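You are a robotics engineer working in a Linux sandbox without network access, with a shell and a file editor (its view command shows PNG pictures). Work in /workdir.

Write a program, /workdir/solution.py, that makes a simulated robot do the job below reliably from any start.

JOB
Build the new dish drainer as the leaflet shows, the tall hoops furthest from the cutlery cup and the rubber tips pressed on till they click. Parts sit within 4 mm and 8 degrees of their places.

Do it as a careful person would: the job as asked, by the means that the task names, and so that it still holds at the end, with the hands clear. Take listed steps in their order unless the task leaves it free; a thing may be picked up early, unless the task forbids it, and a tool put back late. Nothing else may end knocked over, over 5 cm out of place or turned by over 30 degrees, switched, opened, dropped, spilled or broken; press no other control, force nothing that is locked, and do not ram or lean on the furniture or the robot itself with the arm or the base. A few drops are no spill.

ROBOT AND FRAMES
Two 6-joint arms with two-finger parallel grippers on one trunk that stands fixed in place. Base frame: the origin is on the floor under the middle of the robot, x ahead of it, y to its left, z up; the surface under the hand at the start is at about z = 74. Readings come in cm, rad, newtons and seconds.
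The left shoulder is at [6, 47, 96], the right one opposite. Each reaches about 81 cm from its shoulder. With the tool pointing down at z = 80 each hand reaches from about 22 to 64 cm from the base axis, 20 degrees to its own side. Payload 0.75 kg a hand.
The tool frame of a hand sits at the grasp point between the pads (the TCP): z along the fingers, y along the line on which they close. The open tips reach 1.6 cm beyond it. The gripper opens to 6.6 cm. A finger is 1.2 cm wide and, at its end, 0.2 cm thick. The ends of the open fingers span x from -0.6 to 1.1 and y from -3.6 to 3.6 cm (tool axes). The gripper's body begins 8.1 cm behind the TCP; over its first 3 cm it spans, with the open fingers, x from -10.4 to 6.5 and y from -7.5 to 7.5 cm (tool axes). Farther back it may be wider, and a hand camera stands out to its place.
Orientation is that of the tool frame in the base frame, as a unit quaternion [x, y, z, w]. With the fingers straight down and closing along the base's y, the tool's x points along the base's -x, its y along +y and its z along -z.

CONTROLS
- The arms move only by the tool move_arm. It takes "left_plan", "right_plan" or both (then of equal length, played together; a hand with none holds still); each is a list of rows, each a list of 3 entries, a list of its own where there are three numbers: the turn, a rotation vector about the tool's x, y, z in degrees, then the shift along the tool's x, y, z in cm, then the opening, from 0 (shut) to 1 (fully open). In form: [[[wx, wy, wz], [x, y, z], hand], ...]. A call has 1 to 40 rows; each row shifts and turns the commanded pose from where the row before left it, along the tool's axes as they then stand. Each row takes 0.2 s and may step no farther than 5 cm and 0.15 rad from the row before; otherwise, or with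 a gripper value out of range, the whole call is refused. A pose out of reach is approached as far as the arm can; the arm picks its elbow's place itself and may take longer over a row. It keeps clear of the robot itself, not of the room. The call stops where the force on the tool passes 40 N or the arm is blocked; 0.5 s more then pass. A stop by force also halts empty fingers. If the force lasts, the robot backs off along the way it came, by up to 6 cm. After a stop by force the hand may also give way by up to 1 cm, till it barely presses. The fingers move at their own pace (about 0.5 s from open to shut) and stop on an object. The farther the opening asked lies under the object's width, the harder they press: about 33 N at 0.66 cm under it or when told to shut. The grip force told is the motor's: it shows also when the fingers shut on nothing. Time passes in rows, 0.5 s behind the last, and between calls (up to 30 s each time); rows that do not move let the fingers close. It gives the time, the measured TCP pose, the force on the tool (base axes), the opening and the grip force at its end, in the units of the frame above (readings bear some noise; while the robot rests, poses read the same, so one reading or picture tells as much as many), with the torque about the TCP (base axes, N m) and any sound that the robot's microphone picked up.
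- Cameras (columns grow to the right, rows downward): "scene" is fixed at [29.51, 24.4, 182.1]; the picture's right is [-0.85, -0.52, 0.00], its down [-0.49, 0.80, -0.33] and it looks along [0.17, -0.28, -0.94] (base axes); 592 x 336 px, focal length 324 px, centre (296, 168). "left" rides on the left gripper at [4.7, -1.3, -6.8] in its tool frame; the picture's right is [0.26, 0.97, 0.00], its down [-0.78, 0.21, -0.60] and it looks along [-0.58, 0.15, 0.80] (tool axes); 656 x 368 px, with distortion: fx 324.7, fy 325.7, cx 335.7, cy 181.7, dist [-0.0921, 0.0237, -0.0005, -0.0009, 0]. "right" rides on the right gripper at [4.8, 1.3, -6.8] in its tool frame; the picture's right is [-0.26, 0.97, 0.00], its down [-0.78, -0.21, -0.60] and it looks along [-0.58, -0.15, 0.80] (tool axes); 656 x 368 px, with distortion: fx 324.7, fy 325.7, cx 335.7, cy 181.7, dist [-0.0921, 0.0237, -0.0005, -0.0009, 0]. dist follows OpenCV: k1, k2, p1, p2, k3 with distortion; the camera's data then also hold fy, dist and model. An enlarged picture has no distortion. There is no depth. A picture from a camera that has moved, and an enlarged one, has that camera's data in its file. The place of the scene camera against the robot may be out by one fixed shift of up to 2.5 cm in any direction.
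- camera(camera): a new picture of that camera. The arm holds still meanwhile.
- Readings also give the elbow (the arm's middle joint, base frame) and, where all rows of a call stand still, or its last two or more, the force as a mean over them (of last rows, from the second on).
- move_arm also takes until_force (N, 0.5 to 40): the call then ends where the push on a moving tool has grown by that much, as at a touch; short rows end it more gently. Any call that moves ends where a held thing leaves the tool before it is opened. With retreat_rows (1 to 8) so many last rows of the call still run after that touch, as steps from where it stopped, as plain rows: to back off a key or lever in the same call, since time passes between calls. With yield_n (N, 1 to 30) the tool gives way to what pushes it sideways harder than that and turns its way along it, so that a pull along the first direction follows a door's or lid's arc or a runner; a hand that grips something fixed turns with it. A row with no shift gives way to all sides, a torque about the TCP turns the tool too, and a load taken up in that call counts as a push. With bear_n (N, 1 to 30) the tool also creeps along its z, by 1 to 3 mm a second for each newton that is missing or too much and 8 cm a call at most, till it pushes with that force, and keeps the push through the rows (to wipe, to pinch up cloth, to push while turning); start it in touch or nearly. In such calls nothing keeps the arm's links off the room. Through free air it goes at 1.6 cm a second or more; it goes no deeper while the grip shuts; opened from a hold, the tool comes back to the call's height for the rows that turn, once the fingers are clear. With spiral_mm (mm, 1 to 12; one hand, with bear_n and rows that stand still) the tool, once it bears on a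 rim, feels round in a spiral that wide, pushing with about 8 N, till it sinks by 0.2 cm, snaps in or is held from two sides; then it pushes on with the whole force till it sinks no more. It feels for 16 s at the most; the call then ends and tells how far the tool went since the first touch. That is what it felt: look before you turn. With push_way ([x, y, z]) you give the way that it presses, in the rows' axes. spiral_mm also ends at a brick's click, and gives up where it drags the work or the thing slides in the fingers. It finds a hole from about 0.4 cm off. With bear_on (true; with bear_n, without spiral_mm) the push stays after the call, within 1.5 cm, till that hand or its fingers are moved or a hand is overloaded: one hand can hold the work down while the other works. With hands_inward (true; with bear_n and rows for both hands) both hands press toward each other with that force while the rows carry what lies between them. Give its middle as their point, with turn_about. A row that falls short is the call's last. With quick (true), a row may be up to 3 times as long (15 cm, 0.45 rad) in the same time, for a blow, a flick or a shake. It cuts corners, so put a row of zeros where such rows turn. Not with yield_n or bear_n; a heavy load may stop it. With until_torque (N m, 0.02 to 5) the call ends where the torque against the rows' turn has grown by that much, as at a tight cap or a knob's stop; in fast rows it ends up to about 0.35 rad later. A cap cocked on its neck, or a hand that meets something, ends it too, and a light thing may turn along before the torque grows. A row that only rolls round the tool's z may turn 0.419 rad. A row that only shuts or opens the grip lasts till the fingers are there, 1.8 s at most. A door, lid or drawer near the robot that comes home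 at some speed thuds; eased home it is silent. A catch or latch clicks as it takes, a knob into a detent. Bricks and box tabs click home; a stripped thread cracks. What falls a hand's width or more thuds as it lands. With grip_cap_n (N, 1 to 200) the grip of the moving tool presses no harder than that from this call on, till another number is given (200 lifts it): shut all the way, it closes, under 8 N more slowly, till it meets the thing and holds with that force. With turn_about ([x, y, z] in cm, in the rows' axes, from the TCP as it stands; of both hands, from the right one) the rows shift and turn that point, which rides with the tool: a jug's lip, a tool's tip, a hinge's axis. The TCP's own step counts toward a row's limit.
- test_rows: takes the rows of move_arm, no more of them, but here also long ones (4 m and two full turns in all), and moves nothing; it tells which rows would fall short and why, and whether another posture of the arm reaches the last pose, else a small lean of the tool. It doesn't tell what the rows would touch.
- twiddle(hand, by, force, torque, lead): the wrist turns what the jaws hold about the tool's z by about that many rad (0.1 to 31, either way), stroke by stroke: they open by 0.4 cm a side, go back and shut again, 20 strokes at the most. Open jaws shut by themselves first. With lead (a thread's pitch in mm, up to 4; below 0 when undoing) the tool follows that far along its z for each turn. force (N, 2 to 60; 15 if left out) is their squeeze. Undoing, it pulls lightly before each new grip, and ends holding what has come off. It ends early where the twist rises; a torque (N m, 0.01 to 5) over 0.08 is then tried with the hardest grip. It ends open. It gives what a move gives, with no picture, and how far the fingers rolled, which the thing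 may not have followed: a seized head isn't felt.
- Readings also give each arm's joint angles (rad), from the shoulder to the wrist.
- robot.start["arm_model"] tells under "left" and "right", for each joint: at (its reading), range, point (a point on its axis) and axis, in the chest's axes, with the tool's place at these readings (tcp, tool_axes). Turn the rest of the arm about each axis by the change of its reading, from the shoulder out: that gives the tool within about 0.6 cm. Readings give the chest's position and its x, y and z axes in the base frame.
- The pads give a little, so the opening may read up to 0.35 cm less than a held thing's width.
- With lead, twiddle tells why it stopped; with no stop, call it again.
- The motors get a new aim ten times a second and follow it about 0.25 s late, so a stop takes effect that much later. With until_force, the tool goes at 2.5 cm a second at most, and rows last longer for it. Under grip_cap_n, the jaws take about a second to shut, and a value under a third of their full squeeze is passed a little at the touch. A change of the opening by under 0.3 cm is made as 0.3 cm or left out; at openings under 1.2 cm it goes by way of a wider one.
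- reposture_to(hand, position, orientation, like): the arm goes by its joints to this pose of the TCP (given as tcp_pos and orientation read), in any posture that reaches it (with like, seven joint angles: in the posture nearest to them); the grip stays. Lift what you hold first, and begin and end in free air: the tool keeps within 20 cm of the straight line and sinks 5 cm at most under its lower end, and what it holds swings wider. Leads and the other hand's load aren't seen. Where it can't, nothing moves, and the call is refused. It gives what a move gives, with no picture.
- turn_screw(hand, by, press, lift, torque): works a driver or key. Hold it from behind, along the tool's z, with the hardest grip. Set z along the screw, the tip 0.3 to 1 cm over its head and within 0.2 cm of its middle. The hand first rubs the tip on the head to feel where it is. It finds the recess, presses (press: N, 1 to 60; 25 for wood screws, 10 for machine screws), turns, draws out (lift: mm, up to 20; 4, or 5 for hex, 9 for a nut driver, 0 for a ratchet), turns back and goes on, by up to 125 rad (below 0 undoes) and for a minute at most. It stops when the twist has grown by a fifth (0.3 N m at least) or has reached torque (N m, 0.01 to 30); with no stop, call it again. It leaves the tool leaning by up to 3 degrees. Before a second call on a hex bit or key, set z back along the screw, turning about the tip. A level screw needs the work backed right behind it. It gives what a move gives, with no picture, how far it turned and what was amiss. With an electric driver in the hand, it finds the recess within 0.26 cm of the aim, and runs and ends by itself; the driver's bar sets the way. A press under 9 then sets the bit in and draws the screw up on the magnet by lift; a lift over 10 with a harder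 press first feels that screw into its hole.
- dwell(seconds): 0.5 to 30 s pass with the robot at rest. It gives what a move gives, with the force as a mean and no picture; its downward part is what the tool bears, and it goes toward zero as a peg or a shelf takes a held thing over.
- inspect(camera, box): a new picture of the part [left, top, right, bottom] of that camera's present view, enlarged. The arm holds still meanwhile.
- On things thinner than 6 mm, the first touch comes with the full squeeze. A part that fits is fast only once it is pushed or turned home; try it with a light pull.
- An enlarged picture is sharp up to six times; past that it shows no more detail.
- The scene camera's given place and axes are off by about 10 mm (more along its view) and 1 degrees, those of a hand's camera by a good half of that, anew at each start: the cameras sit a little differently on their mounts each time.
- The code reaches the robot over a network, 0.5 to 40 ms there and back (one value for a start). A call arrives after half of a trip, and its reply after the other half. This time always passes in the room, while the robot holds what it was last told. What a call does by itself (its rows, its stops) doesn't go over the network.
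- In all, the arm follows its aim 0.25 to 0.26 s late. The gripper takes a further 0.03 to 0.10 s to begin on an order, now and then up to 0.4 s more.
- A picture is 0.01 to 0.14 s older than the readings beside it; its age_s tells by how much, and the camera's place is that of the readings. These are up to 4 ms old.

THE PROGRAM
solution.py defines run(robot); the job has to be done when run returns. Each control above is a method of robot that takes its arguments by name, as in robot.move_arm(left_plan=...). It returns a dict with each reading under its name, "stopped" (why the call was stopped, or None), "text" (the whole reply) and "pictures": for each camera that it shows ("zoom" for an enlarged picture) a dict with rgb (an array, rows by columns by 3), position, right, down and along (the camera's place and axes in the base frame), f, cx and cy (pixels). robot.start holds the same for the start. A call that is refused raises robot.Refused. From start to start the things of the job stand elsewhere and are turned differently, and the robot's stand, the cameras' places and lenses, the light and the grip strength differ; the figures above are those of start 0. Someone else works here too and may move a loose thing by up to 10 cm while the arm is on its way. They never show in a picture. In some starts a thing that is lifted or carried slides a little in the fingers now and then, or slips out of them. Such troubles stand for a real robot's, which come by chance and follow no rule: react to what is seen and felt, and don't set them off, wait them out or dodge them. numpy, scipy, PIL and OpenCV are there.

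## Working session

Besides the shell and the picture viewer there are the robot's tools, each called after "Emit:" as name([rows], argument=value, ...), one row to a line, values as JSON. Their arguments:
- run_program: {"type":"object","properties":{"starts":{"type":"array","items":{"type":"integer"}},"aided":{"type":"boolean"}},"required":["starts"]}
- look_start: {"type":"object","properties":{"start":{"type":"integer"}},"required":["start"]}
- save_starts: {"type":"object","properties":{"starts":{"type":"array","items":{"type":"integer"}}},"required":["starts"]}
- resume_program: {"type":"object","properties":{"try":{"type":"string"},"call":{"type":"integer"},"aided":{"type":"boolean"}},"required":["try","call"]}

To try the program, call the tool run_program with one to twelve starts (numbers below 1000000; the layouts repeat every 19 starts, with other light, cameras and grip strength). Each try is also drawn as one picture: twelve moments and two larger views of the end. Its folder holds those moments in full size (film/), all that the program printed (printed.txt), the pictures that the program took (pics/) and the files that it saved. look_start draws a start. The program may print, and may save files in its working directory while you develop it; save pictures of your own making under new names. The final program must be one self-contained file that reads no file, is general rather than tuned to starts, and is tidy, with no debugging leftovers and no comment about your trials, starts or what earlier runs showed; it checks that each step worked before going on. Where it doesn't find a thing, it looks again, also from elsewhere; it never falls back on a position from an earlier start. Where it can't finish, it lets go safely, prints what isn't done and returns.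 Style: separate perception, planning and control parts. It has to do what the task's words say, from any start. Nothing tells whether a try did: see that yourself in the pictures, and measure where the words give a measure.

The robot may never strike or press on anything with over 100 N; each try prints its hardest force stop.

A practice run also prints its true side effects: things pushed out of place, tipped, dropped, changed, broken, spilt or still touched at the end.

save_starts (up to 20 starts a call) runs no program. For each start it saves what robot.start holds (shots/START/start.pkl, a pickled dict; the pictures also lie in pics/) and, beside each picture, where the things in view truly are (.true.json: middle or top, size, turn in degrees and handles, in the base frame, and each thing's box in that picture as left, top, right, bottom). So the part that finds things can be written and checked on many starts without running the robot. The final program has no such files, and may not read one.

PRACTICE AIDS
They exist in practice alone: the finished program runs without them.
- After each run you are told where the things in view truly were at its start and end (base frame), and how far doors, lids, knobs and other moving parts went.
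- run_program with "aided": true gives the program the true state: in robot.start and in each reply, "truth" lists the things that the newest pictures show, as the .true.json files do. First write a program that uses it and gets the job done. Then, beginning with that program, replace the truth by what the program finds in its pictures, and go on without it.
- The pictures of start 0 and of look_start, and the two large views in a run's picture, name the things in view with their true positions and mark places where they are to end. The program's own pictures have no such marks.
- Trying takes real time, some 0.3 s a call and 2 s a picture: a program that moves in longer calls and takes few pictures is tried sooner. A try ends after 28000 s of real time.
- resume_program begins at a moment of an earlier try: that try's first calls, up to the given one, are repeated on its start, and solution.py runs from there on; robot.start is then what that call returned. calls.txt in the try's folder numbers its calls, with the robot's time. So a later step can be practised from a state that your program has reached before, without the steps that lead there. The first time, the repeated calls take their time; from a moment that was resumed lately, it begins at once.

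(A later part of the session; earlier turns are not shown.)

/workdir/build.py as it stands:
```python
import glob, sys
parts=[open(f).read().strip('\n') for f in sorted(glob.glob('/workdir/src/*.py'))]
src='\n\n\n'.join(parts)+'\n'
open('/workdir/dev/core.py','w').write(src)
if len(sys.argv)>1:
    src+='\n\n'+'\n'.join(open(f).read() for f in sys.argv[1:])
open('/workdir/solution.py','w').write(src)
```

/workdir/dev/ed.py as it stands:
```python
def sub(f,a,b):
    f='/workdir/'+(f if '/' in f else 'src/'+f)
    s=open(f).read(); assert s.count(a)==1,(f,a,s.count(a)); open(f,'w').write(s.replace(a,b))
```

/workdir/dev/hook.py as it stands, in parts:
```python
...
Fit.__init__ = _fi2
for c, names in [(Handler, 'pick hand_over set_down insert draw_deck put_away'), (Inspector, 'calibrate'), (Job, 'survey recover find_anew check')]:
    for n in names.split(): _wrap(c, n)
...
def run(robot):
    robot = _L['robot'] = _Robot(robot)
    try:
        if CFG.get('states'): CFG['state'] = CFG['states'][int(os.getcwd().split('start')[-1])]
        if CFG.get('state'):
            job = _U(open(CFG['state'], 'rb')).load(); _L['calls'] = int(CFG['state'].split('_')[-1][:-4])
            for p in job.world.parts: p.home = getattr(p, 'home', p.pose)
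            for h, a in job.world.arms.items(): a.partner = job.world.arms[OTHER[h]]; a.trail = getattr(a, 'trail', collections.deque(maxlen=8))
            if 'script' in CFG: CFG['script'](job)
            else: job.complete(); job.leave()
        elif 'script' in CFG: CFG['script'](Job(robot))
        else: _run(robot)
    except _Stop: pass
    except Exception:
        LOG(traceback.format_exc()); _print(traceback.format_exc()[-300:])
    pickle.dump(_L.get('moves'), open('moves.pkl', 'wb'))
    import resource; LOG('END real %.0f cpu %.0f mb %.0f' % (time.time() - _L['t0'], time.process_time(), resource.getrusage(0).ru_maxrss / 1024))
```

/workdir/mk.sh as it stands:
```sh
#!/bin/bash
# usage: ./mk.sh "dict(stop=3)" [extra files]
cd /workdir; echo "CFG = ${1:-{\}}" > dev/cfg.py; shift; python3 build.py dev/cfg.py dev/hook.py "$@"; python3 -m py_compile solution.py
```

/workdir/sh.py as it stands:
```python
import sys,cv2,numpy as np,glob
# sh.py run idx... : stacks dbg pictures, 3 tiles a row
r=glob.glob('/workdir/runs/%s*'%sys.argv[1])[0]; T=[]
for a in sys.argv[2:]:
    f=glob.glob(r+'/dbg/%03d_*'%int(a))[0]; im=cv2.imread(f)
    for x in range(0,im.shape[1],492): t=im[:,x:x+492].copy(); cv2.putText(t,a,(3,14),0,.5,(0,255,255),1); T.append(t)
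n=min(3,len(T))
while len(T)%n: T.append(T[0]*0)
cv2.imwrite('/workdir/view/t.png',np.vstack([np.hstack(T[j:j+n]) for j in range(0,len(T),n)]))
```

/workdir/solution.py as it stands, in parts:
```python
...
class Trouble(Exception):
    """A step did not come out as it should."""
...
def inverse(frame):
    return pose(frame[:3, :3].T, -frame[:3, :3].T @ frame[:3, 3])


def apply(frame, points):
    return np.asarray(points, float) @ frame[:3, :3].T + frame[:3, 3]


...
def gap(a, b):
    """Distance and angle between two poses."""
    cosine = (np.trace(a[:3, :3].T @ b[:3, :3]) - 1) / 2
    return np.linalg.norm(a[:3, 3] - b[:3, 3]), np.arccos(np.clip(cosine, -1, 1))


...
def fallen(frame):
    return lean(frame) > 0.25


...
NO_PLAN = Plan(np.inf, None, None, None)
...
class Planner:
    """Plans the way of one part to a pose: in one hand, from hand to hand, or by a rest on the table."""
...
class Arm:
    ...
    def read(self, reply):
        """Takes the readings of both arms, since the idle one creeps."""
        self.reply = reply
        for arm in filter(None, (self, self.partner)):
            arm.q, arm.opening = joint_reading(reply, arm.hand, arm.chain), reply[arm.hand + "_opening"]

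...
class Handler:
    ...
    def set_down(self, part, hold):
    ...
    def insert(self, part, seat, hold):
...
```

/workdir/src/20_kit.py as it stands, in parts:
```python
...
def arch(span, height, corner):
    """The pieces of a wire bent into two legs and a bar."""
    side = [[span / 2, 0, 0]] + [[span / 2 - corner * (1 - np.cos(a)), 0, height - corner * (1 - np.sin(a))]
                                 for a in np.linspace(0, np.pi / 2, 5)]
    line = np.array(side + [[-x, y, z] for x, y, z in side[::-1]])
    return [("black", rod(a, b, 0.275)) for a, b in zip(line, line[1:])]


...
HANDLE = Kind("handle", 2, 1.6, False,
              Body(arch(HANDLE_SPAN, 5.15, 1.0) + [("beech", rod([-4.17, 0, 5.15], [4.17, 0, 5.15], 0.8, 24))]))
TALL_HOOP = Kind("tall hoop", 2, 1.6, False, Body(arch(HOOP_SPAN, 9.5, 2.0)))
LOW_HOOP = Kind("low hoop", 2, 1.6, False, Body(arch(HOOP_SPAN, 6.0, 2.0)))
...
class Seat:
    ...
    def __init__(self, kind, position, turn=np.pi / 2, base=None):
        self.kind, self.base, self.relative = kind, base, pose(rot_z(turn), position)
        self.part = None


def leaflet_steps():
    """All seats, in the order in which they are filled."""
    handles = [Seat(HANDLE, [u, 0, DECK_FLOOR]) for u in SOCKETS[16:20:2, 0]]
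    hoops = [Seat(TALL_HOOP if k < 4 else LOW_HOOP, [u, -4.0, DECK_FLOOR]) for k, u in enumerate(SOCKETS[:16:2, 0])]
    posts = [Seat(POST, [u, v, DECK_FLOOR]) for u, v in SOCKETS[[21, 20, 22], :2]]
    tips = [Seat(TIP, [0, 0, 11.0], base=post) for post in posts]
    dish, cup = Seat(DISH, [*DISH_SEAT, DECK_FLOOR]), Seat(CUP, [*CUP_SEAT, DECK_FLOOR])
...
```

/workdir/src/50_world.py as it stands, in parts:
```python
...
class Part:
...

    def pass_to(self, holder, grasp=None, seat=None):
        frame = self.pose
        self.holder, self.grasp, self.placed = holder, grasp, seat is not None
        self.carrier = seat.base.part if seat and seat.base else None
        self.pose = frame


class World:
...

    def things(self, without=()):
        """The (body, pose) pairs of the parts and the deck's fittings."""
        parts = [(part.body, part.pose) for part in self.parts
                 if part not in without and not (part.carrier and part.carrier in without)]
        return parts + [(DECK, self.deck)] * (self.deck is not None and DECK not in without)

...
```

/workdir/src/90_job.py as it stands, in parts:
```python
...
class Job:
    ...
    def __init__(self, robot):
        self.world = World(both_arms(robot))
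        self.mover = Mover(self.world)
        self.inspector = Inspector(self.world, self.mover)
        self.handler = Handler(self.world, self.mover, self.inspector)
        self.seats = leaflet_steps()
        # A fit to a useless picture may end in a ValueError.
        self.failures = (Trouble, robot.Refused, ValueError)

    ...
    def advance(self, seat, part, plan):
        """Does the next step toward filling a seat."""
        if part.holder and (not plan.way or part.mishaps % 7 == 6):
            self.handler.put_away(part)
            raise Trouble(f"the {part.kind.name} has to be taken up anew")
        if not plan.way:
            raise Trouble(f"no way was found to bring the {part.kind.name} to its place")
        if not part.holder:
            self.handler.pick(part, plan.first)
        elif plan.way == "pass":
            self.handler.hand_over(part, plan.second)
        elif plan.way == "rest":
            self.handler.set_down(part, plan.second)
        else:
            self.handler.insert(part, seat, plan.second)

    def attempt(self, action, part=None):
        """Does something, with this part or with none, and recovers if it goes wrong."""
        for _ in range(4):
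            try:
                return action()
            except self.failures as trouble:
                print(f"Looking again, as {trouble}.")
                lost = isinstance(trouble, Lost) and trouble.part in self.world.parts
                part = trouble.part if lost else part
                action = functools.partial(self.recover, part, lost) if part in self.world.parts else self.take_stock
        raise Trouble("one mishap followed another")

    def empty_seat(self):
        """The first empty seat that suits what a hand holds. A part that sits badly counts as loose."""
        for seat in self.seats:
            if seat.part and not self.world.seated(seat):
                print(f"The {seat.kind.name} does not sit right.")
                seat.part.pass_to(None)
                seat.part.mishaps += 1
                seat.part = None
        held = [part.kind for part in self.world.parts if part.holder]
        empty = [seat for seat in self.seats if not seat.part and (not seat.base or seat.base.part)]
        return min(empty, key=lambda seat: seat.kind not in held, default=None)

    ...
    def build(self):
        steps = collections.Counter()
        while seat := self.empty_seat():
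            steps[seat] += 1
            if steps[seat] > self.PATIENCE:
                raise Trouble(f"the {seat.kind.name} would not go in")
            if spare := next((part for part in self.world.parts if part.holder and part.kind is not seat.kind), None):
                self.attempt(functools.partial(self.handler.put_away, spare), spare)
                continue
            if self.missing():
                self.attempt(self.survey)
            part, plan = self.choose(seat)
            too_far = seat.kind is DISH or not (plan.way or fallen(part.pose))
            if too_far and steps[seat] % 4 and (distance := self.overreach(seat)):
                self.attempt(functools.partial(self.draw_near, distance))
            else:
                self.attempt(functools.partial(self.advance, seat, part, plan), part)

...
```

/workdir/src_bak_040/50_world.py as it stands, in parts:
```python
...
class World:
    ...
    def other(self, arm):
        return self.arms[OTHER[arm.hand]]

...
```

```bash
cd /workdir && python3 - <<'EOF'
import sys; sys.path.insert(0,'dev')
from ed import sub
sub('src/20_kit.py','''        self.part = None


def leaflet_steps''','''        self.part = None

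    def vacate(self):
        """From now on, the seat's part counts as loose."""
        self.part.pass_to(None)
        self.part = None


def leaflet_steps''')
sub('src/50_world.py','''    def pass_to(self, holder''','''    def distance_from(self, arch):
        """How far the part is from the opening of a hoop or handle; zero if it lies in it."""
        points = abs(apply(inverse(arch.pose) @ self.pose, self.body.cloud))
        return np.linalg.norm(np.maximum(points - arch.body.high + (0.6, 0, 0.6), 0), axis=1).min()

    def pass_to(self, holder''')
sub('src/50_world.py','''    def things(self, without=()):''','''    def free_berths(self, kind):
        """The empty places from which standing parts of this kind were taken."""
        homes = [part.home for part in self.parts if part.kind is kind and not fallen(part.home)]
        return [home for home in homes if all(gap(home, part.pose)[0] > 2 for part in self.parts)]

    def things(self, without=()):''')
sub('src/90_job.py','''        self.seats = leaflet_steps()
''','''        self.seats, self.urgent = leaflet_steps(), None
''')
sub('src/90_job.py','''        """Does the next step toward filling a seat."""''','''        """Does the next step toward filling a seat or, with no seat, toward setting the part down."""''')
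sub('src/90_job.py','''        elif plan.way == "rest":
            self.handler.set_down(part, plan.second)
        else:
            self.handler.insert(part, seat, plan.second)
''','''        elif plan.way == "rest" or not seat:
            self.handler.set_down(part, plan.second)
        else:
            self.handler.insert(part, seat, plan.second)
            self.urgent = None

    def hindrance(self, part, reach):
        """The seat of the nearest hoop or handle that stands over a fallen part, or within reach of it."""
        arches = [seat for seat in self.seats if seat.part and seat.kind in (HANDLE, TALL_HOOP, LOW_HOOP)
                  and seat.part.mishaps < 6 and part.distance_from(seat.part) <= reach]
        return min(arches, key=lambda seat: part.distance_from(seat.part), default=None)

    def take_out(self, seat):
        """Takes a part out of its seat again, and stands it on its tray."""
        world, part = self.world, seat.part
        berths = [(Planner(world, part, berth).plan(roundabout=False), berth) for berth in world.free_berths(part.kind)]
        plan, berth = min(berths, key=lambda choice: choice[0].cost, default=(NO_PLAN, None))
        if not plan.way:
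            raise Trouble(f"the {part.kind.name} is in the way and cannot be taken out")
        seat.vacate()
        self.advance(None, part, plan)
        while part.holder:
            self.advance(None, part, Planner(world, part, berth).plan(roundabout=False))
''')
sub('src/90_job.py','''        """The first empty seat that suits what a hand holds. A part that sits badly counts as loose."""''','''        """The first empty seat that suits what a hand holds, or the urgent kind. A part that sits badly is loose."""''')
sub('src/90_job.py','''                seat.part.pass_to(None)
                seat.part.mishaps += 1
                seat.part = None
        held = [part.kind for part in self.world.parts if part.holder]
''','''                seat.part.mishaps += 1
                seat.vacate()
        first = [part.kind for part in self.world.parts if part.holder] or [self.urgent]
''')
sub('src/90_job.py','''key=lambda seat: seat.kind not in held, default=None)''','''key=lambda seat: seat.kind not in first, default=None)''')
sub('src/90_job.py','''            if too_far and steps[seat] % 4 and''','''            if fallen(part.pose) and not part.holder and (hindrance := self.hindrance(part, 0 if plan.way else 4)):
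                self.urgent = part.kind
                self.attempt(functools.partial(self.take_out, hindrance), hindrance.part)
            elif too_far and steps[seat] % 4 and''')
sub('dev/hook.py',"'survey recover find_anew check'","'survey recover find_anew check take_out'")
sub('dev/hook.py',"            for p in job.world.parts: p.home","            job.urgent = None\n            for p in job.world.parts: p.home")
EOF
python3 build.py && awk 'length>120' solution.py | wc -l; sed -n 1,30p dev/vw.py; cat dev/s_drop.py
```

```text
0
import sys,pickle; sys.path.insert(0,'/workdir/dev')
from core import *
np.set_printoptions(precision=2,suppress=True,linewidth=200)
def load(run):
    d=pickle.load(open(f'/workdir/runs/{run}/data.pkl','rb'))
    for it in d['items']: it['view'].gray=it['view'].rgb.astype(np.float32).mean(2)
    return d
def sheet(ims,n=2,sc=1,out='/workdir/view/t.png',labels=None,gamma=1):
    o=[]
    for k,im in enumerate(ims):
        im=np.ascontiguousarray(im[:,:,::-1]) if im.ndim==3 else cv2.cvtColor(im.astype(np.uint8),cv2.COLOR_GRAY2BGR)
        if gamma!=1: im=(255*(im/255.)**gamma).astype(np.uint8)
        if sc!=1: im=cv2.resize(im,None,fx=sc,fy=sc,interpolation=cv2.INTER_AREA if sc<1 else cv2.INTER_CUBIC)
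        cv2.putText(im,str(labels[k] if labels else k),(3,14),0,.5,(0,255,255),1); o.append(im)
    h=max(i.shape[0] for i in o); w=max(i.shape[1] for i in o)
    o=[cv2.copyMakeBorder(i,0,h-i.shape[0],0,w-i.shape[1],0) for i in o]
    while len(o)%n: o.append(np.zeros_like(o[0]))
    cv2.imwrite(out,np.vstack([np.hstack(o[j:j+n]) for j in range(0,len(o),n)]))
def ortho(v,F,a,b,step=.02,grid=1):
    """resample the x-y plane of frame F; x right, y up; ticks each grid cm"""
    xs,ys=np.meshgrid(np.arange(a[0],a[1],step),np.arange(b[1],b[0],-step))
    im=sample(v.rgb,v.project(apply(F,np.stack([xs,ys,0*xs],-1)))).copy()
    for x in np.arange(np.ceil(a[0]/grid)*grid,a[1],grid):
        c=int(round((x-a[0])/step)); cv2.putText(im,'%g'%x,(c-6,im.shape[0]-4),0,.35,(255,0,0),1)
        for y in np.arange(np.ceil(b[0]/grid)*grid,b[1],grid):
            r=int(round((b[1]-y)/step)); cv2.drawMarker(im,(c,r),(255,0,0),0,3)
    for y in np.arange(np.ceil(b[0]/grid)*grid,b[1],grid): cv2.putText(im,'%g'%y,(1,int((b[1]-y)/step)+3),0,.35,(255,0,0),1)
    return im
def hit(v,px,z=None,plane=None):
    d=v.pose[:3,:3]@np.r_[(np.array(px)-v.centre)/v.focal,1]; o=v.pose[:3,3]
_N = int(os.getcwd().split('start')[-1]); _R = np.random.default_rng(_N + CFG.get('seed', 0))
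_pl = Arm._play
def _pl2(s, rows):
    d = _L.get('drop')
    if d and d[0] is s and s.gripped:
        if d[1] < len(rows):
            k = d[1]; _L['drop'] = None
            if k: _pl(s, rows[:k])
            LOG('DROP at', s.tool[:3, 3].round(1))
            z = [0, 0, 0]; wide = min((s.gripped + 1.0) / 6.6, 1)
            s.robot.move_arm(**{s.hand + '_plan': [[z, z, wide]] * 4})
            s.robot.move_arm(**{s.hand + '_plan': [[z, z, 0.0]] * 2})
            s.read(s.robot.dwell(seconds=0.5)); s.way[:], s.aim, s.in_step = 0, s.q, False
            raise Trouble('injected drop')
        d[1] -= len(rows)
    _pl(s, rows)
Arm._play = _pl2
_gr = Handler._grip
def _gr2(s, arm, part, grasp):
    _gr(s, arm, part, grasp)
    if not part.holder and _L.get('seat') in _L['todo']:
        _L['todo'].remove(_L['seat']); _L['drop'] = [arm, int(_R.integers(4, 26))]
Handler._grip = _gr2
def _script(job):
    w = job.world; job.park(); job.inspector.calibrate(); job.attempt(lambda: job.survey(np.zeros(3) if CFG.get('hint') else None))
    for k in range(CFG.get('decktests', 0)):
        true = w.deck; a = _R.uniform(0, 6.3); d = _R.uniform(3, 10); t = _R.uniform(-.35, .35)
        w.deck = shifted(true, d * np.array([np.cos(a), np.sin(a), 0])) @ pose(rot_z(t))
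        try: job.inspector.deck(w.arms[HANDS[k % 2]]); LOG('DECKTEST %.1f %.0f' % (d, np.degrees(t)), '-> %.2f %.2f' % (gap(true, w.deck)[0], np.degrees(gap(true, w.deck)[1])))
        except Trouble as e: LOG('DECKTEST %.1f %.0f FAILED' % (d, np.degrees(t)), e)
        w.deck = true; job.park()
    real, _L['todo'] = CFG['cases'][_N]; _L['todo'] = list(_L['todo'])
    job.seats = job.seats[:max(real) + 1]
    for k, seat in enumerate(job.seats):
        if k not in real:
            p = Part(w, seat.kind, w.seat_pose(seat)); w.parts.append(p); p.pass_to(None, seat=seat); seat.part = p
    extra = collections.Counter(p.kind for p in w.parts) 
    Job.missing = lambda s: extra - collections.Counter(p.kind for p in w.parts)
    try: job.build(); print('built')
    except Trouble as e: print('gave up', e)
    job.leave()
CFG['script'] = _script
```

```bash
cd /workdir && python3 - <<'EOF'
import sys; sys.path.insert(0,'dev')
from ed import sub
sub('src/50_world.py','''    def free_berths(self, kind):
        """The empty places from which standing parts of this kind were taken."""
        homes = [part.home for part in self.parts if part.kind is kind and not fallen(part.home)]
        return [home for home in homes if all(gap(home, part.pose)[0] > 2 for part in self.parts)]
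''','''    def berths(self, part):
        """The empty places from which standing parts of this one's kind were taken; its own comes first."""
        homes = [other.home for other in [part, *self.parts] if other.kind is part.kind and not fallen(other.home)]
        return [home for home in homes if all(gap(home, other.pose)[0] > 2 for other in self.parts)]
''')
sub('src/90_job.py','''                  and seat.part.mishaps < 6 and part.distance_from(seat.part) <= reach]''','''                  and seat.part.mishaps < 4 and self.world.berths(seat.part) and part.distance_from(seat.part) <= reach]''')
s=open('src/90_job.py').read()
a=s.index('        world, part = self.world, seat.part\n        berths'); b=s.index('    def attempt')
s=s[:a]+'''        part, berth = seat.part, self.world.berths(seat.part)[0]
        for _ in range(3):
            plan = Planner(self.world, part, berth).plan(roundabout=False)
            if plan.way and seat.part:
                seat.vacate()
            self.advance(None, part, plan)
            part.home = berth
            if not part.holder:
                break

'''+s[b:]
open('src/90_job.py','w').write(s)
EOF
python3 build.py && awk 'length>120' solution.py | wc -l; ./mk.sh "dict(keepsearch=1,keep=.45,slow=1,stop=6,state='/workdir/runs/061_start178/state/05_467.pkl')"
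```

```text
0
```

Emit:
resume_program(try="runs/061_start178", call=467)

```text
start 178: the program ran to its end; ended at 1857 s after 272 calls; force stops 0; side effects: none; picture: runs/062_start178/film.png
truly, at the start (base frame, cm): drainer deck middle [52.5, 5.1, 75.5], turned -91.0 degrees; tall plate hoop middle [55.8, 50.2, 79.3], turned -88.0 degrees; tall plate hoop middle [40.8, 41.0, 79.3], turned -88.0 degrees; tall plate hoop middle [56.2, 41.6, 79.3], turned -88.0 degrees; tall plate hoop middle [40.5, 49.6, 79.3], turned -88.0 degrees; low saucer hoop middle [56.0, 45.9, 77.6], turned -88.0 degrees; low saucer hoop middle [41.0, 36.7, 77.6], turned -88.0 degrees; low saucer hoop middle [56.4, 37.3, 77.6], turned -88.0 degrees; low saucer hoop middle [40.6, 45.3, 77.6], turned -88.0 degrees; beech drainer handle middle [56.5, 33.0, 77.4], turned -88.0 degrees; beech drainer handle middle [41.1, 32.4, 77.4], turned -88.0 degrees; beech glass post middle [62.7, -19.0, 80.4], turned -92.0 degrees; beech glass post middle [62.5, -24.5, 80.4], turned -92.0 degrees; beech glass post middle [62.4, -29.9, 80.4], turned -92.0 degrees; black cutlery cup middle [50.3, -20.6, 78.4], turned -92.0 degrees; teal cutlery divider middle [55.5, -32.8, 79.3], turned -92.0 degrees
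truly, at the end (base frame, cm): drainer deck middle [52.5, 5.1, 75.5], turned -91.0 degrees; tall plate hoop middle [48.8, 17.5, 80.3], turned -91.0 degrees; tall plate hoop middle [48.7, 14.9, 80.3], turned -91.0 degrees; tall plate hoop middle [48.7, 12.5, 80.3], turned -91.0 degrees; tall plate hoop middle [48.6, 10.1, 80.3], turned -91.0 degrees; low saucer hoop middle [56.0, 45.9, 77.6], turned -88.0 degrees; low saucer hoop middle [41.0, 36.7, 77.6], turned -88.0 degrees; low saucer hoop middle [56.4, 37.3, 77.6], turned -88.0 degrees; low saucer hoop middle [40.6, 45.3, 77.6], turned -88.0 degrees; beech drainer handle middle [52.3, -10.9, 78.4], turned 89.0 degrees; beech drainer handle middle [52.9, 21.3, 78.4], turned 89.0 degrees; beech glass post middle [62.7, -19.0, 80.4], turned -92.0 degrees; beech glass post middle [62.5, -24.5, 80.4], turned -92.0 degrees; beech glass post middle [62.4, -29.9, 80.4], turned -92.0 degrees; black cutlery cup middle [50.3, -20.6, 78.4], turned -92.0 degrees; teal cutlery divider middle [55.5, -32.8, 79.3], turned -92.0 degrees
```

```bash
cd /workdir; grep -v 'slow miss\|settle\|bear \|measure \|park right\|deck right\|deck left\|_line_up\|LOWERED' runs/062_start178/log.txt | cut -c1-190 | head -70
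```

```text
 467    0  ==== seat 5 tall hoop real 494
 467    0  = choose seat tall hoop -> tall hoop[39.93 25.69 74.94 h11 l81.8] plan 5.0 l(4.9,0.7,0.9 p110 l0 c0.0) pass r(-1.4,-0.2,9.8 p41 l29 c0.2) 
 467    0  > take_out seat tall hoop
 467    0   > pick tall hoop[48.51 18.09 75.42 h-1 l2.7] l(0.0,0.1,9.3 p14 l14 c0.0)
 471 1252    = glance tall hoop[48.48 18.98 75.23 h-180 l2.7] -> True fit q0.92 n26 v1 d0.246 step [ 0.1  0.  -0.8] [-0.01 -0.89  0.  ] 001_glance
 476 1257    gripped left 0.23
 478 1261   > set_down tall hoop[48.26 19.29 84.52 h-179 l3.1] l(-0.0,0.1,9.3 p15 l15 c0.0)
 483 1279    = in_hand tall hoop[39.36 51.39 77.40 h2 l6.8] ->  
 483 1279   X set_down the tall hoop has slid in the fingers 
 483 1279  X take_out the tall hoop has slid in the fingers 
 483 1279  PRINT Looking again, as the tall hoop has slid in the fingers.
 483 1279  > recover tall hoop[39.36 51.39 77.40 h2 l6.8] False
 484 1280  ==== seat 2 tall hoop real 513
 484 1280  = choose seat tall hoop -> tall hoop[39.33 51.38 77.39 h2 l6.8] plan 0.2 l(-0.0,-0.4,9.2 p8 l8 c0.0) insert l(-0.0,-0.4,9.2 p8 l8 c0.0) 
 484 1280  > insert tall hoop[39.33 51.38 77.39 h2 l6.8] seat tall hoop l(-0.0,-0.4,9.2 p8 l8 c0.0)
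 493 1305   = in_hand tall hoop[48.32 18.69 82.29 h180 l1.0] ->  
 512 1337   = _lower tall hoop[48.37 17.97 75.55 h180 l1.3] -> True 
 520 1357   = at_rest tall hoop[48.44 18.03 75.59 h180 l1.9] ->  
 520 1357  SEATED tall hoop [ 0.1  -0.21  0.23] lean 1.9 turn 0.1
 520 1357  ==== seat 5 tall hoop real 553
 520 1357  = choose seat tall hoop -> tall hoop[39.93 25.69 74.94 h11 l81.8] plan 5.0 l(4.9,0.7,0.9 p110 l0 c0.0) pass r(-1.4,-0.2,9.8 p41 l29 c0.2) 
 520 1357  > take_out seat tall hoop
 520 1357   > pick tall hoop[48.44 18.03 75.59 h180 l1.9] l(0.0,0.0,9.3 p0 l0 c0.2)
 524 1372    = glance tall hoop[48.17 18.07 75.58 h180 l2.2] -> True fit q0.97 n79 v1 d0.138 step [-0.2  0.5 -0.1] [0.17 0.02 0.02] 007_glance
 528 1377    gripped left 0.3
 530 1381   > set_down tall hoop[48.09 18.05 82.89 h180 l2.2] l(-0.1,0.1,9.2 p0 l0 c0.0)
 535 1397    = in_hand tall hoop[39.69 50.62 77.24 h-178 l2.8] ->  
 542 1410    X at_rest the tall hoop is not where it was 
 542 1410   X set_down the tall hoop is not where it was 
 542 1410  X take_out the tall hoop is not where it was 
 542 1410  PRINT Looking again, as the tall hoop is not where it was.
 542 1410  > recover tall hoop[39.69 49.88 74.37 h-177 l0.0] True
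 542 1410   > find_anew tall hoop[39.69 49.88 74.37 h-177 l0.0]
 548 1420    > survey 
 560 1445     find tall hoop 1 of 2 [39.82 49.93 74.31 h3 l2.4] 010_find
 560 1445     find low hoop 4 of 4 [55.34 46.25 74.38 h-177 l1.2] [55.77 37.65 74.35 h-177 l1.0] [40.36 36.92 74.35 h3 l0.6] [40.01 45.60 74.32 h3 l0.5] 
 573 1478     find cup 1 of 1 [50.24 -20.33 74.38 h179 l0.5] 
 573 1478     find sponge dish 1 of 1 [46.53 -32.32 74.26 h-1 l0.1] 
 573 1478     find divider 1 of 1 [55.52 -32.42 74.33 h-90 l0.3] 
 573 1478     find post 3 of 3 [62.37 -29.59 74.38 h23 l0.4] [62.54 -18.57 74.37 h-132 l0.3] [62.50 -24.09 74.38 h-165 l0.4] 
 573 1478     find tip 3 of 3 [38.54 -29.11 74.42 h179 l0.4] [38.64 -23.60 74.45 h137 l0.1] [38.75 -18.13 74.38 h26 l0.3] 
 585 1506     find tall hoop 0 of 1 011_find
 598 1540     find tall hoop 0 of 1 012_find
 610 1566     find tall hoop 0 of 1 013_find
 622 1599     find tall hoop 0 of 1 014_find
 634 1631     find tall hoop 0 of 1 015_find
 647 1668     find tall hoop 1 of 1 [39.90 25.65 75.06 h-169 l82.3] 016_find
 651 1681     = at_rest tip[38.52 -29.15 74.45 h179 l0.3] ->  
 651 1681     PRINT WAY tip [38.54 -29.11 74.42 h179 l0.4] -> [38.52 -29.15 74.42 h0 l0.2] 1.14 1.14 1.14 018_way
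 655 1687     = at_rest tip[38.62 -23.72 74.40 h137 l0.2] ->  
 655 1687     PRINT WAY tip [38.64 -23.60 74.45 h137 l0.1] -> [38.62 -23.72 74.40 h137 l0.2] 1.14 1.14 1.14 020_way
 658 1693     = at_rest tip[38.78 -18.16 74.33 h26 l0.1] ->  
 658 1693     PRINT WAY tip [38.75 -18.13 74.38 h26 l0.3] -> [38.78 -18.16 74.33 h26 l0.1] 1.14 1.14 1.14 022_way
 658 1693  ==== seat 2 tall hoop real 719
 658 1693  = choose seat tall hoop -> tall hoop[39.90 25.65 75.06 h-169 l82.3] plan 2.8 l(4.7,-0.7,7.2 p70 l0 c0.1) insert l(4.7,-0.7,7.2 p70 l0 c0.2) 
 658 1693  > pick tall hoop[39.90 25.65 75.06 h-169 l82.3] l(4.7,-0.7,7.2 p70 l0 c0.1)
 662 1702   = glance tall hoop[39.91 25.68 74.99 h-168 l81.8] -> True fit q0.88 n111 v1 d0.076 step [ 0.5 -0.3 -0.4] [0.01 0.07 0.01] 023_glance
 665 1706   gripped left 0.49
 667 1711  = choose seat tall hoop -> tall hoop[39.72 25.69 86.29 h-169 l81.8] plan 2.7 l(4.7,-0.7,7.2 p69 l0 c0.0) insert l(4.7,-0.7,7.2 p69 l0 c0.2) 
 667 1711  > insert tall hoop[39.72 25.69 86.29 h-169 l81.8] seat tall hoop l(4.7,-0.7,7.2 p69 l0 c0.2)
 676 1741   = in_hand tall hoop[48.44 18.22 82.11 h180 l0.8] ->  
 688 1756   = _lower tall hoop[48.26 17.80 75.31 h180 l0.4] -> True 
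 696 1766   = at_rest tall hoop[48.40 18.01 75.37 h179 l3.0] ->  
 696 1766  SEATED tall hoop [ 0.05 -0.32  0.01] lean 3.0 turn -0.1
 696 1766  ==== seat 5 tall hoop real 758
 696 1766  = choose seat tall hoop -> tall hoop[39.82 49.93 74.31 h3 l2.4] plan 0.5 l(0.0,0.0,9.9 p0 l0 c0.0) insert l(0.0,0.0,9.9 p0 l0 c0.2) 
 696 1766  > pick tall hoop[39.82 49.93 74.31 h3 l2.4] l(0.0,0.0,9.9 p0 l0 c0.0)
 699 1772   = glance tall hoop[39.77 49.89 74.31 h-177 l2.2] -> True fit q0.92 n73 v1 d0.135 step [0.2 0.1 0.1] [ 0.04 -0.    0.  ] 028_glance
 703 1776   gripped left 0.46
 704 1778  = choose seat tall hoop -> tall hoop[39.67 49.91 76.65 h-177 l2.2] plan 0.5 l(0.0,-0.0,9.8 p0 l0 c0.0) insert l(0.0,-0.0,9.8 p0 l0 c0.2) 
```

```bash
cd /workdir && grep 'measure' runs/062_start178/log.txt | cut -c1-170 | head -12; python3 sh.py 062_start178 1 2 7 8 9; cat src/74_inspector.py
```

```text
 483 1279     = measure right ->  fit q0.90 n305 v2 d0.047 step [-6.8  0.2  0.9] [-0.01  0.48 -0.07] 002_measure
 488 1297    = measure right 0.80 1 ->  fit q0.99 n102 v1 d0.040 step [ 0. -0. -0.] [-0.02  0.08 -0.01] 003_measure
 493 1305    = measure right ->  fit q1.00 n272 v2 d0.033 step [ 0.9  0.3 -0.3] [-0.15 -0.5  -0.18] 004_measure
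 511 1332    = measure right ->  fit q0.95 n200 v2 d0.047 step [ 1.6  0.2 -0.3] [-0.06  0.07 -0.13] 005_measure
 520 1357    = measure right ->  fit q0.81 n265 v2 d0.061 step [-1.9 -0.1  0.1] [-0.1   0.05  0.23] 006_measure
 535 1397     = measure right ->  fit q0.99 n342 v2 d0.043 step [-2.8 -0.5  0.5] [-0.09  0.25  0.1 ] 008_measure
 542 1410     = measure right ->  
 548 1420     = measure left 0.80 1 ->  fit q0.94 n126 v1 d0.034 step [-0.  -0.   0.2] [ 0.04  0.01 -0.  ] 009_measure
 651 1681      = measure right ->  fit q1.14 n110 v2 d0.039 step [0.2 0.6 0. ] [0.02 0.05 0.02] 017_measure
 655 1687      = measure right ->  fit q1.14 n78 v2 d0.048 step [0.1 0.3 0. ] [-0.06  0.1  -0.05] 019_measure
 658 1693      = measure right ->  fit q1.14 n77 v2 d0.048 step [-0.  -0.3  0. ] [ 0.02 -0.04 -0.05] 021_measure
 671 1731    = measure right 0.80 1 ->  fit q0.98 n126 v1 d0.038 step [-0.  -0.  -0.1] [ 0.04 -0.01 -0.01] 024_measure
# ======================================================================================
# Control: looking
# ======================================================================================
def resting(part):
    """The subject for a part that no hand holds."""
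    frame, turn = part.pose, 0.04 if part.kind.turns == 2 else 1e-3
    hidden = part.kind.depth + 0.1 if part.placed and part.kind is not TIP else holder_height(part.kind)
    capped = part.kind is POST and any(other.carrier is part for other in part.world.parts)
    return Subject(part.body, frame, frame, (0.04, 0.04, turn, 0.15, 0.15, 1e-3 if capped else 0.3),
                   0 if fallen(frame) else frame[2, 3] + hidden)


class Inspector:
    """Moves the hands' cameras to good places and brings the world up to date from what they show."""

    GOOD, FAIR = 0.65, 0.4

    def __init__(self, world, mover):
        self.world, self.mover, self.sights = world, mover, Sights(world)
        self.losses = collections.Counter()

    def _snap(self, arm, subject=None):
        if subject:
            reach = subject.body.box + np.sign(subject.body.box - subject.body.middle)
            view = arm.camera.zoom(apply(subject.guess, reach), arm.q)
        else:
            view = arm.camera.whole()
        view.blockers = self.world.robot_in_view(arm, view.q)
        return view

    def _free(self, arm):
        self.mover.withdraw(arm)
        arm.set_jaws(FULL_OPENING)

    def _visit(self, arm, ranked):
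        """Goes to the best of these postures to which there is a way. Gives what is known after a look from there."""
        return next((known for q, known in ranked[:5] if self.mover.travel(arm, q)), None)

    def _sight_deck(self, calibration, arm, count):
        """Takes pictures till the arm has so many sightings of the deck. Tells whether they all fit together."""
        world = self.world
        for attempt in range(45):
            if calibration.count(arm.hand) >= count or calibration.misfits >= 3:
                break
            found = bool(calibration.sightings) and attempt % 8 < 7
            middle = calibration.deck[:3, 3] if found else np.array([46, 0, world.table])
            steepest, scatter = (1.0, 6) if found else (0.6, 3 + attempt / 2)
            postures = self.sights.around(arm, middle + [-2, 0, 2], (21, 35), steepest, 10, scatter)
            with contextlib.suppress(Trouble):
                if self._visit(arm, [(q, True) for q in itertools.islice(postures, 5)]):
                    if calibration.add(arm.camera.whole(), middle):
                        world.table, world.deck = calibration.table, calibration.deck
        with contextlib.suppress(Trouble):
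            self.mover.park(arm)
        return calibration.misfits < 3 and calibration.count(arm.hand) >= count / 2

    def calibrate(self):
        """Finds the deck, and fits both arms and their cameras to pictures of it. Begins anew if it gets moved."""
        world, earliest = self.world, []
        for _ in range(4):
            calibration = Calibration({hand: arm.camera for hand, arm in world.arms.items()})
            done = all(self._sight_deck(calibration, world.arms[hand], count)
                       for hand, count in [("left", 10), ("right", 16), ("left", 16)])
            earliest = earliest if len(earliest) > 2 else calibration.sightings[:3]
            if done:
                world.leaflet = calibration.deck_as_seen(earliest)
                return
        raise Trouble("the deck was not found")

    def seek(self, arms, low, high, count=6):
        """A search over this box, made of new pictures from these arms, or None if they cannot look there."""
        points = np.array(list(itertools.product(*np.linspace(0.9 * low + 0.1 * high, 0.1 * low + 0.9 * high, 5).T)))
        known, views = np.zeros((len(points), 3, 3)), []
        for arm in arms:
            self._free(arm)
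            for _ in range(count // len(arms)):
                after = self._visit(arm, self.sights.for_region(arm, points, known))
                if after is not None:
                    known = after
                    views.append(self._snap(arm))
        return Search(views, low, high, self.world.table) if len(views) > 1 else None

    def _fit(self, views, subject):
        """The fit round the subject's guess, sought more widely if it is poor. A tilted one has to be much better."""
        fit = Fit(views, subject)
        if fit.quality <= self.GOOD:
            wide = Fit(views, subject._replace(spread=np.multiply(subject.spread, 3.5)))
            fit = max(fit, Fit(views, subject._replace(guess=wide.pose)), key=lambda fit: fit.quality)
        turns = [subject.pivot @ pose(rot_y(tilt)) @ inverse(subject.pivot) for tilt in subject.tilts]
        tilted = [Fit(views, subject._replace(guess=turn @ subject.guess)) for turn in turns]
        return max([fit, *tilted], key=lambda other: other.quality + 0.1 * (other is fit))

    def measure(self, arm, subject, without, steepest=1.3, fewest=2, others=(), holder=None):
        """The fit of a subject to new pictures from this arm and to the other views, or None if it does not show.
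        If the subject rides on a holder, the fit is as if that had stayed where it is now."""
        still = holder and holder.tool
        self._free(arm)
        things, views, fit = self.world.things(without), [], None
        known = np.diag(1 / np.square(subject.spread))
        while len(views) < fewest + 2:
            known = self._visit(arm, self.sights.for_subject(arm, subject, things, known, steepest, not views))
            if known is None:
                break
            views.append(covered(self._snap(arm, subject), things))
            if holder:
                views[-1].pose = still @ inverse(holder.tool) @ views[-1].pose
            if len(views) >= fewest:
                fit = self._fit([*others, *views], subject)
                if fit.quality < self.GOOD and len(views) > fewest:
                    latest = self._fit([*others, *views[-fewest:]], subject)
                    fit = latest if latest.quality > fit.quality + 0.2 else fit
                if fit.quality > self.GOOD and fit.doubt < 0.07:
                    break
        return fit if fit and fit.quality > self.FAIR else None

    def held(self, part, most_doubt):
        """Measures a held part with the other hand's camera. Tells whether it showed clearly enough.
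        A tip is small enough to show in the holder's camera, too, and to turn far with little change of its outline."""
        arm, tool, own = part.holder, part.holder.tool, []
        subject = Subject(part.body, part.pose, backed(tool, -0.5), (0.05, 0.08, 0.04, 0.3, 0.15, 0.3), 0)
        if part.kind is TIP:
            own = [covered(self._snap(arm, subject), self.world.things([part]))]
            subject = subject._replace(tilts=np.outer([-1, 1], np.arange(0.2, 1.3, 0.2)).ravel())
        fit = self.measure(arm.partner, subject, [part], others=own, holder=arm)
        if clear := bool(fit) and fit.doubt < most_doubt:
            part.relative = inverse(tool) @ fit.pose
        return clear

    def in_hand(self, part):
        """Measures how a part sits in the fingers. Where it shows badly, it is held out for that and brought back."""
        arm, there = part.holder, part.holder.tool
        if not self.held(part, 0.12):
            self.mover.park(arm.partner)
            self.mover.withdraw(arm)
            self._visit(arm, [(q, True) for q in self.sights.held_out(arm)])
            if not self.held(part, np.inf):
                raise Lost(part)
            self.mover.bring(arm, there)

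    def at_rest(self, arm, part):
        """Measures a part that no hand holds. A loose one has to show well, since it may have been shifted along
        some of its edges; that is asked less strictly once searches have brought nothing better."""
        least = 0 if part.placed or part.kind is POST else 0.62 - 0.06 * self.losses[part.kind]
        fit = self.measure(arm, resting(part), [part])
        if not fit or fit.quality < least:
            self.losses[part.kind] += bool(fit)
            raise Lost(part)
        part.pose = fit.pose
        return fit

    def which_way_round(self, arm, part):
        """Looks closely at a post or a tip that may have tumbled, since from afar its two ends are much alike.
        In doubt, a tip is taken to stand upright."""
        fits, middle = [self.at_rest(arm, part)], 0.48 * part.body.high[2] * Z
        for turn in [part.pose[:3, :3] @ rot_x(np.pi)] + [np.eye(3)] * part.kind.stands:
            part.pose = pose(turn, apply(fits[0].pose, middle)) @ pose(None, -middle)
            fits.append(self._fit(fits[0].views, resting(part)))
        part.pose = max(fits, key=lambda fit: fit.quality - 0.15 * fallen(fit.pose)).pose

    def near_hand(self, part):
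        """Searches all round the fingers for a part that has swung in them. Tells whether it is there."""
        arm, reach = part.holder, part.body.size + 1
        search = self.seek([arm.partner], arm.tool[:3, 3] - reach, arm.tool[:3, 3] + reach, 4)
        for frame in search.find(part.kind, 1, self.world.things([part]), upright=False) if search else []:
            if part.body.clearance(frame, apply(arm.tool, np.outer([-1, 0, 1], Z)), 9) < 1:
                part.pose = frame
                return True
        return False

    def glance(self, arm, part):
        """Tells whether a part shows, from where the hand stands, as it should, and then corrects its pose a little."""
        subject = resting(part)._replace(pivot=backed(arm.tool, -STAND_OFF), spread=(0.02, 0.02, 0.03, 0.15, 0.2, 0.06))
        fit = Fit([covered(self._snap(arm), self.world.things([part]))], subject)
        if fit.quality > self.GOOD:
            part.pose = fit.pose
        return fit.quality > self.GOOD

    def overview(self, parts):
        """Looks over the deck, and gives those of these parts that do not show clearly where they should be."""
        world, unclear = self.world, []
        corners = apply(world.deck, block((-17, -12, 1), (17, 12, 13)))
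        views = []
        for arm in world.arms.values():
            search = self.seek([arm], corners.min(axis=0), corners.max(axis=0), 3)
            views += search.views if search else []
            self.mover.park(arm)
        for part in parts:
            fit = Fit([covered(view, world.things([part])) for view in views], resting(part)) if views else None
            if fit and fit.quality > self.GOOD and fit.doubt < 0.12:
                part.pose = fit.pose
            else:
                unclear.append(part)
        return unclear

    def _sockets(self, arm, fewest):
        """The deck's pose by the holes of its sockets, or None if they are not near their places."""
        deck = self.world.deck
        subject = Subject(HOLES, deck, deck, (1e-4, 1e-4, 0.008, 0.15, 0.15, 0.03), 0)
        fit = self.measure(arm, subject, [DECK], 0.8, fewest)
        return stay_pose([*fit.pose[:2, 3], heading(fit.pose)], self.world.table) if fit and fit.quality > 0.5 else None

    def _deck_anew(self, arm):
        """Searches for the deck by its holes and by the wires that stand in them."""
        world = self.world
        wires = [apply(inverse(world.deck) @ part.pose, part.body.core["black"]) for part in world.parts
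                 if part.placed and part.kind in (HANDLE, TALL_HOOP, LOW_HOOP)]
        corners = apply(world.deck, block((-22, -17, 0), (22, 17, 13)))
        surveyed, world.surveyed = world.surveyed, False
        try:
            search = self.seek([arm], corners.min(axis=0), corners.max(axis=0), 4)
        finally:
            world.surveyed = surveyed
        loose = [(part.body, part.pose) for part in world.parts if not part.placed]
        return search.stand(np.vstack([SOCKETS[:, :3], *wires]), world.deck, loose) if search else world.deck

    def deck(self, arm):
        """Checks where the deck stands, and finds it anew if it has been moved. Tells how far it has gone."""
        world, before = self.world, self.world.deck
        for attempt in range(5):
            found = self._sockets(arm, 3 if attempt else 1)
            if found is None:
                world.deck = self._deck_anew(arm)
                continue
            moved = np.linalg.norm(apply(found, HOLES.box) - apply(before, HOLES.box), axis=1).max()
            if moved < 0.15 or attempt:
                world.deck = before if moved < 0.15 else found
                return moved
        raise Trouble("the deck was not found again")
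```

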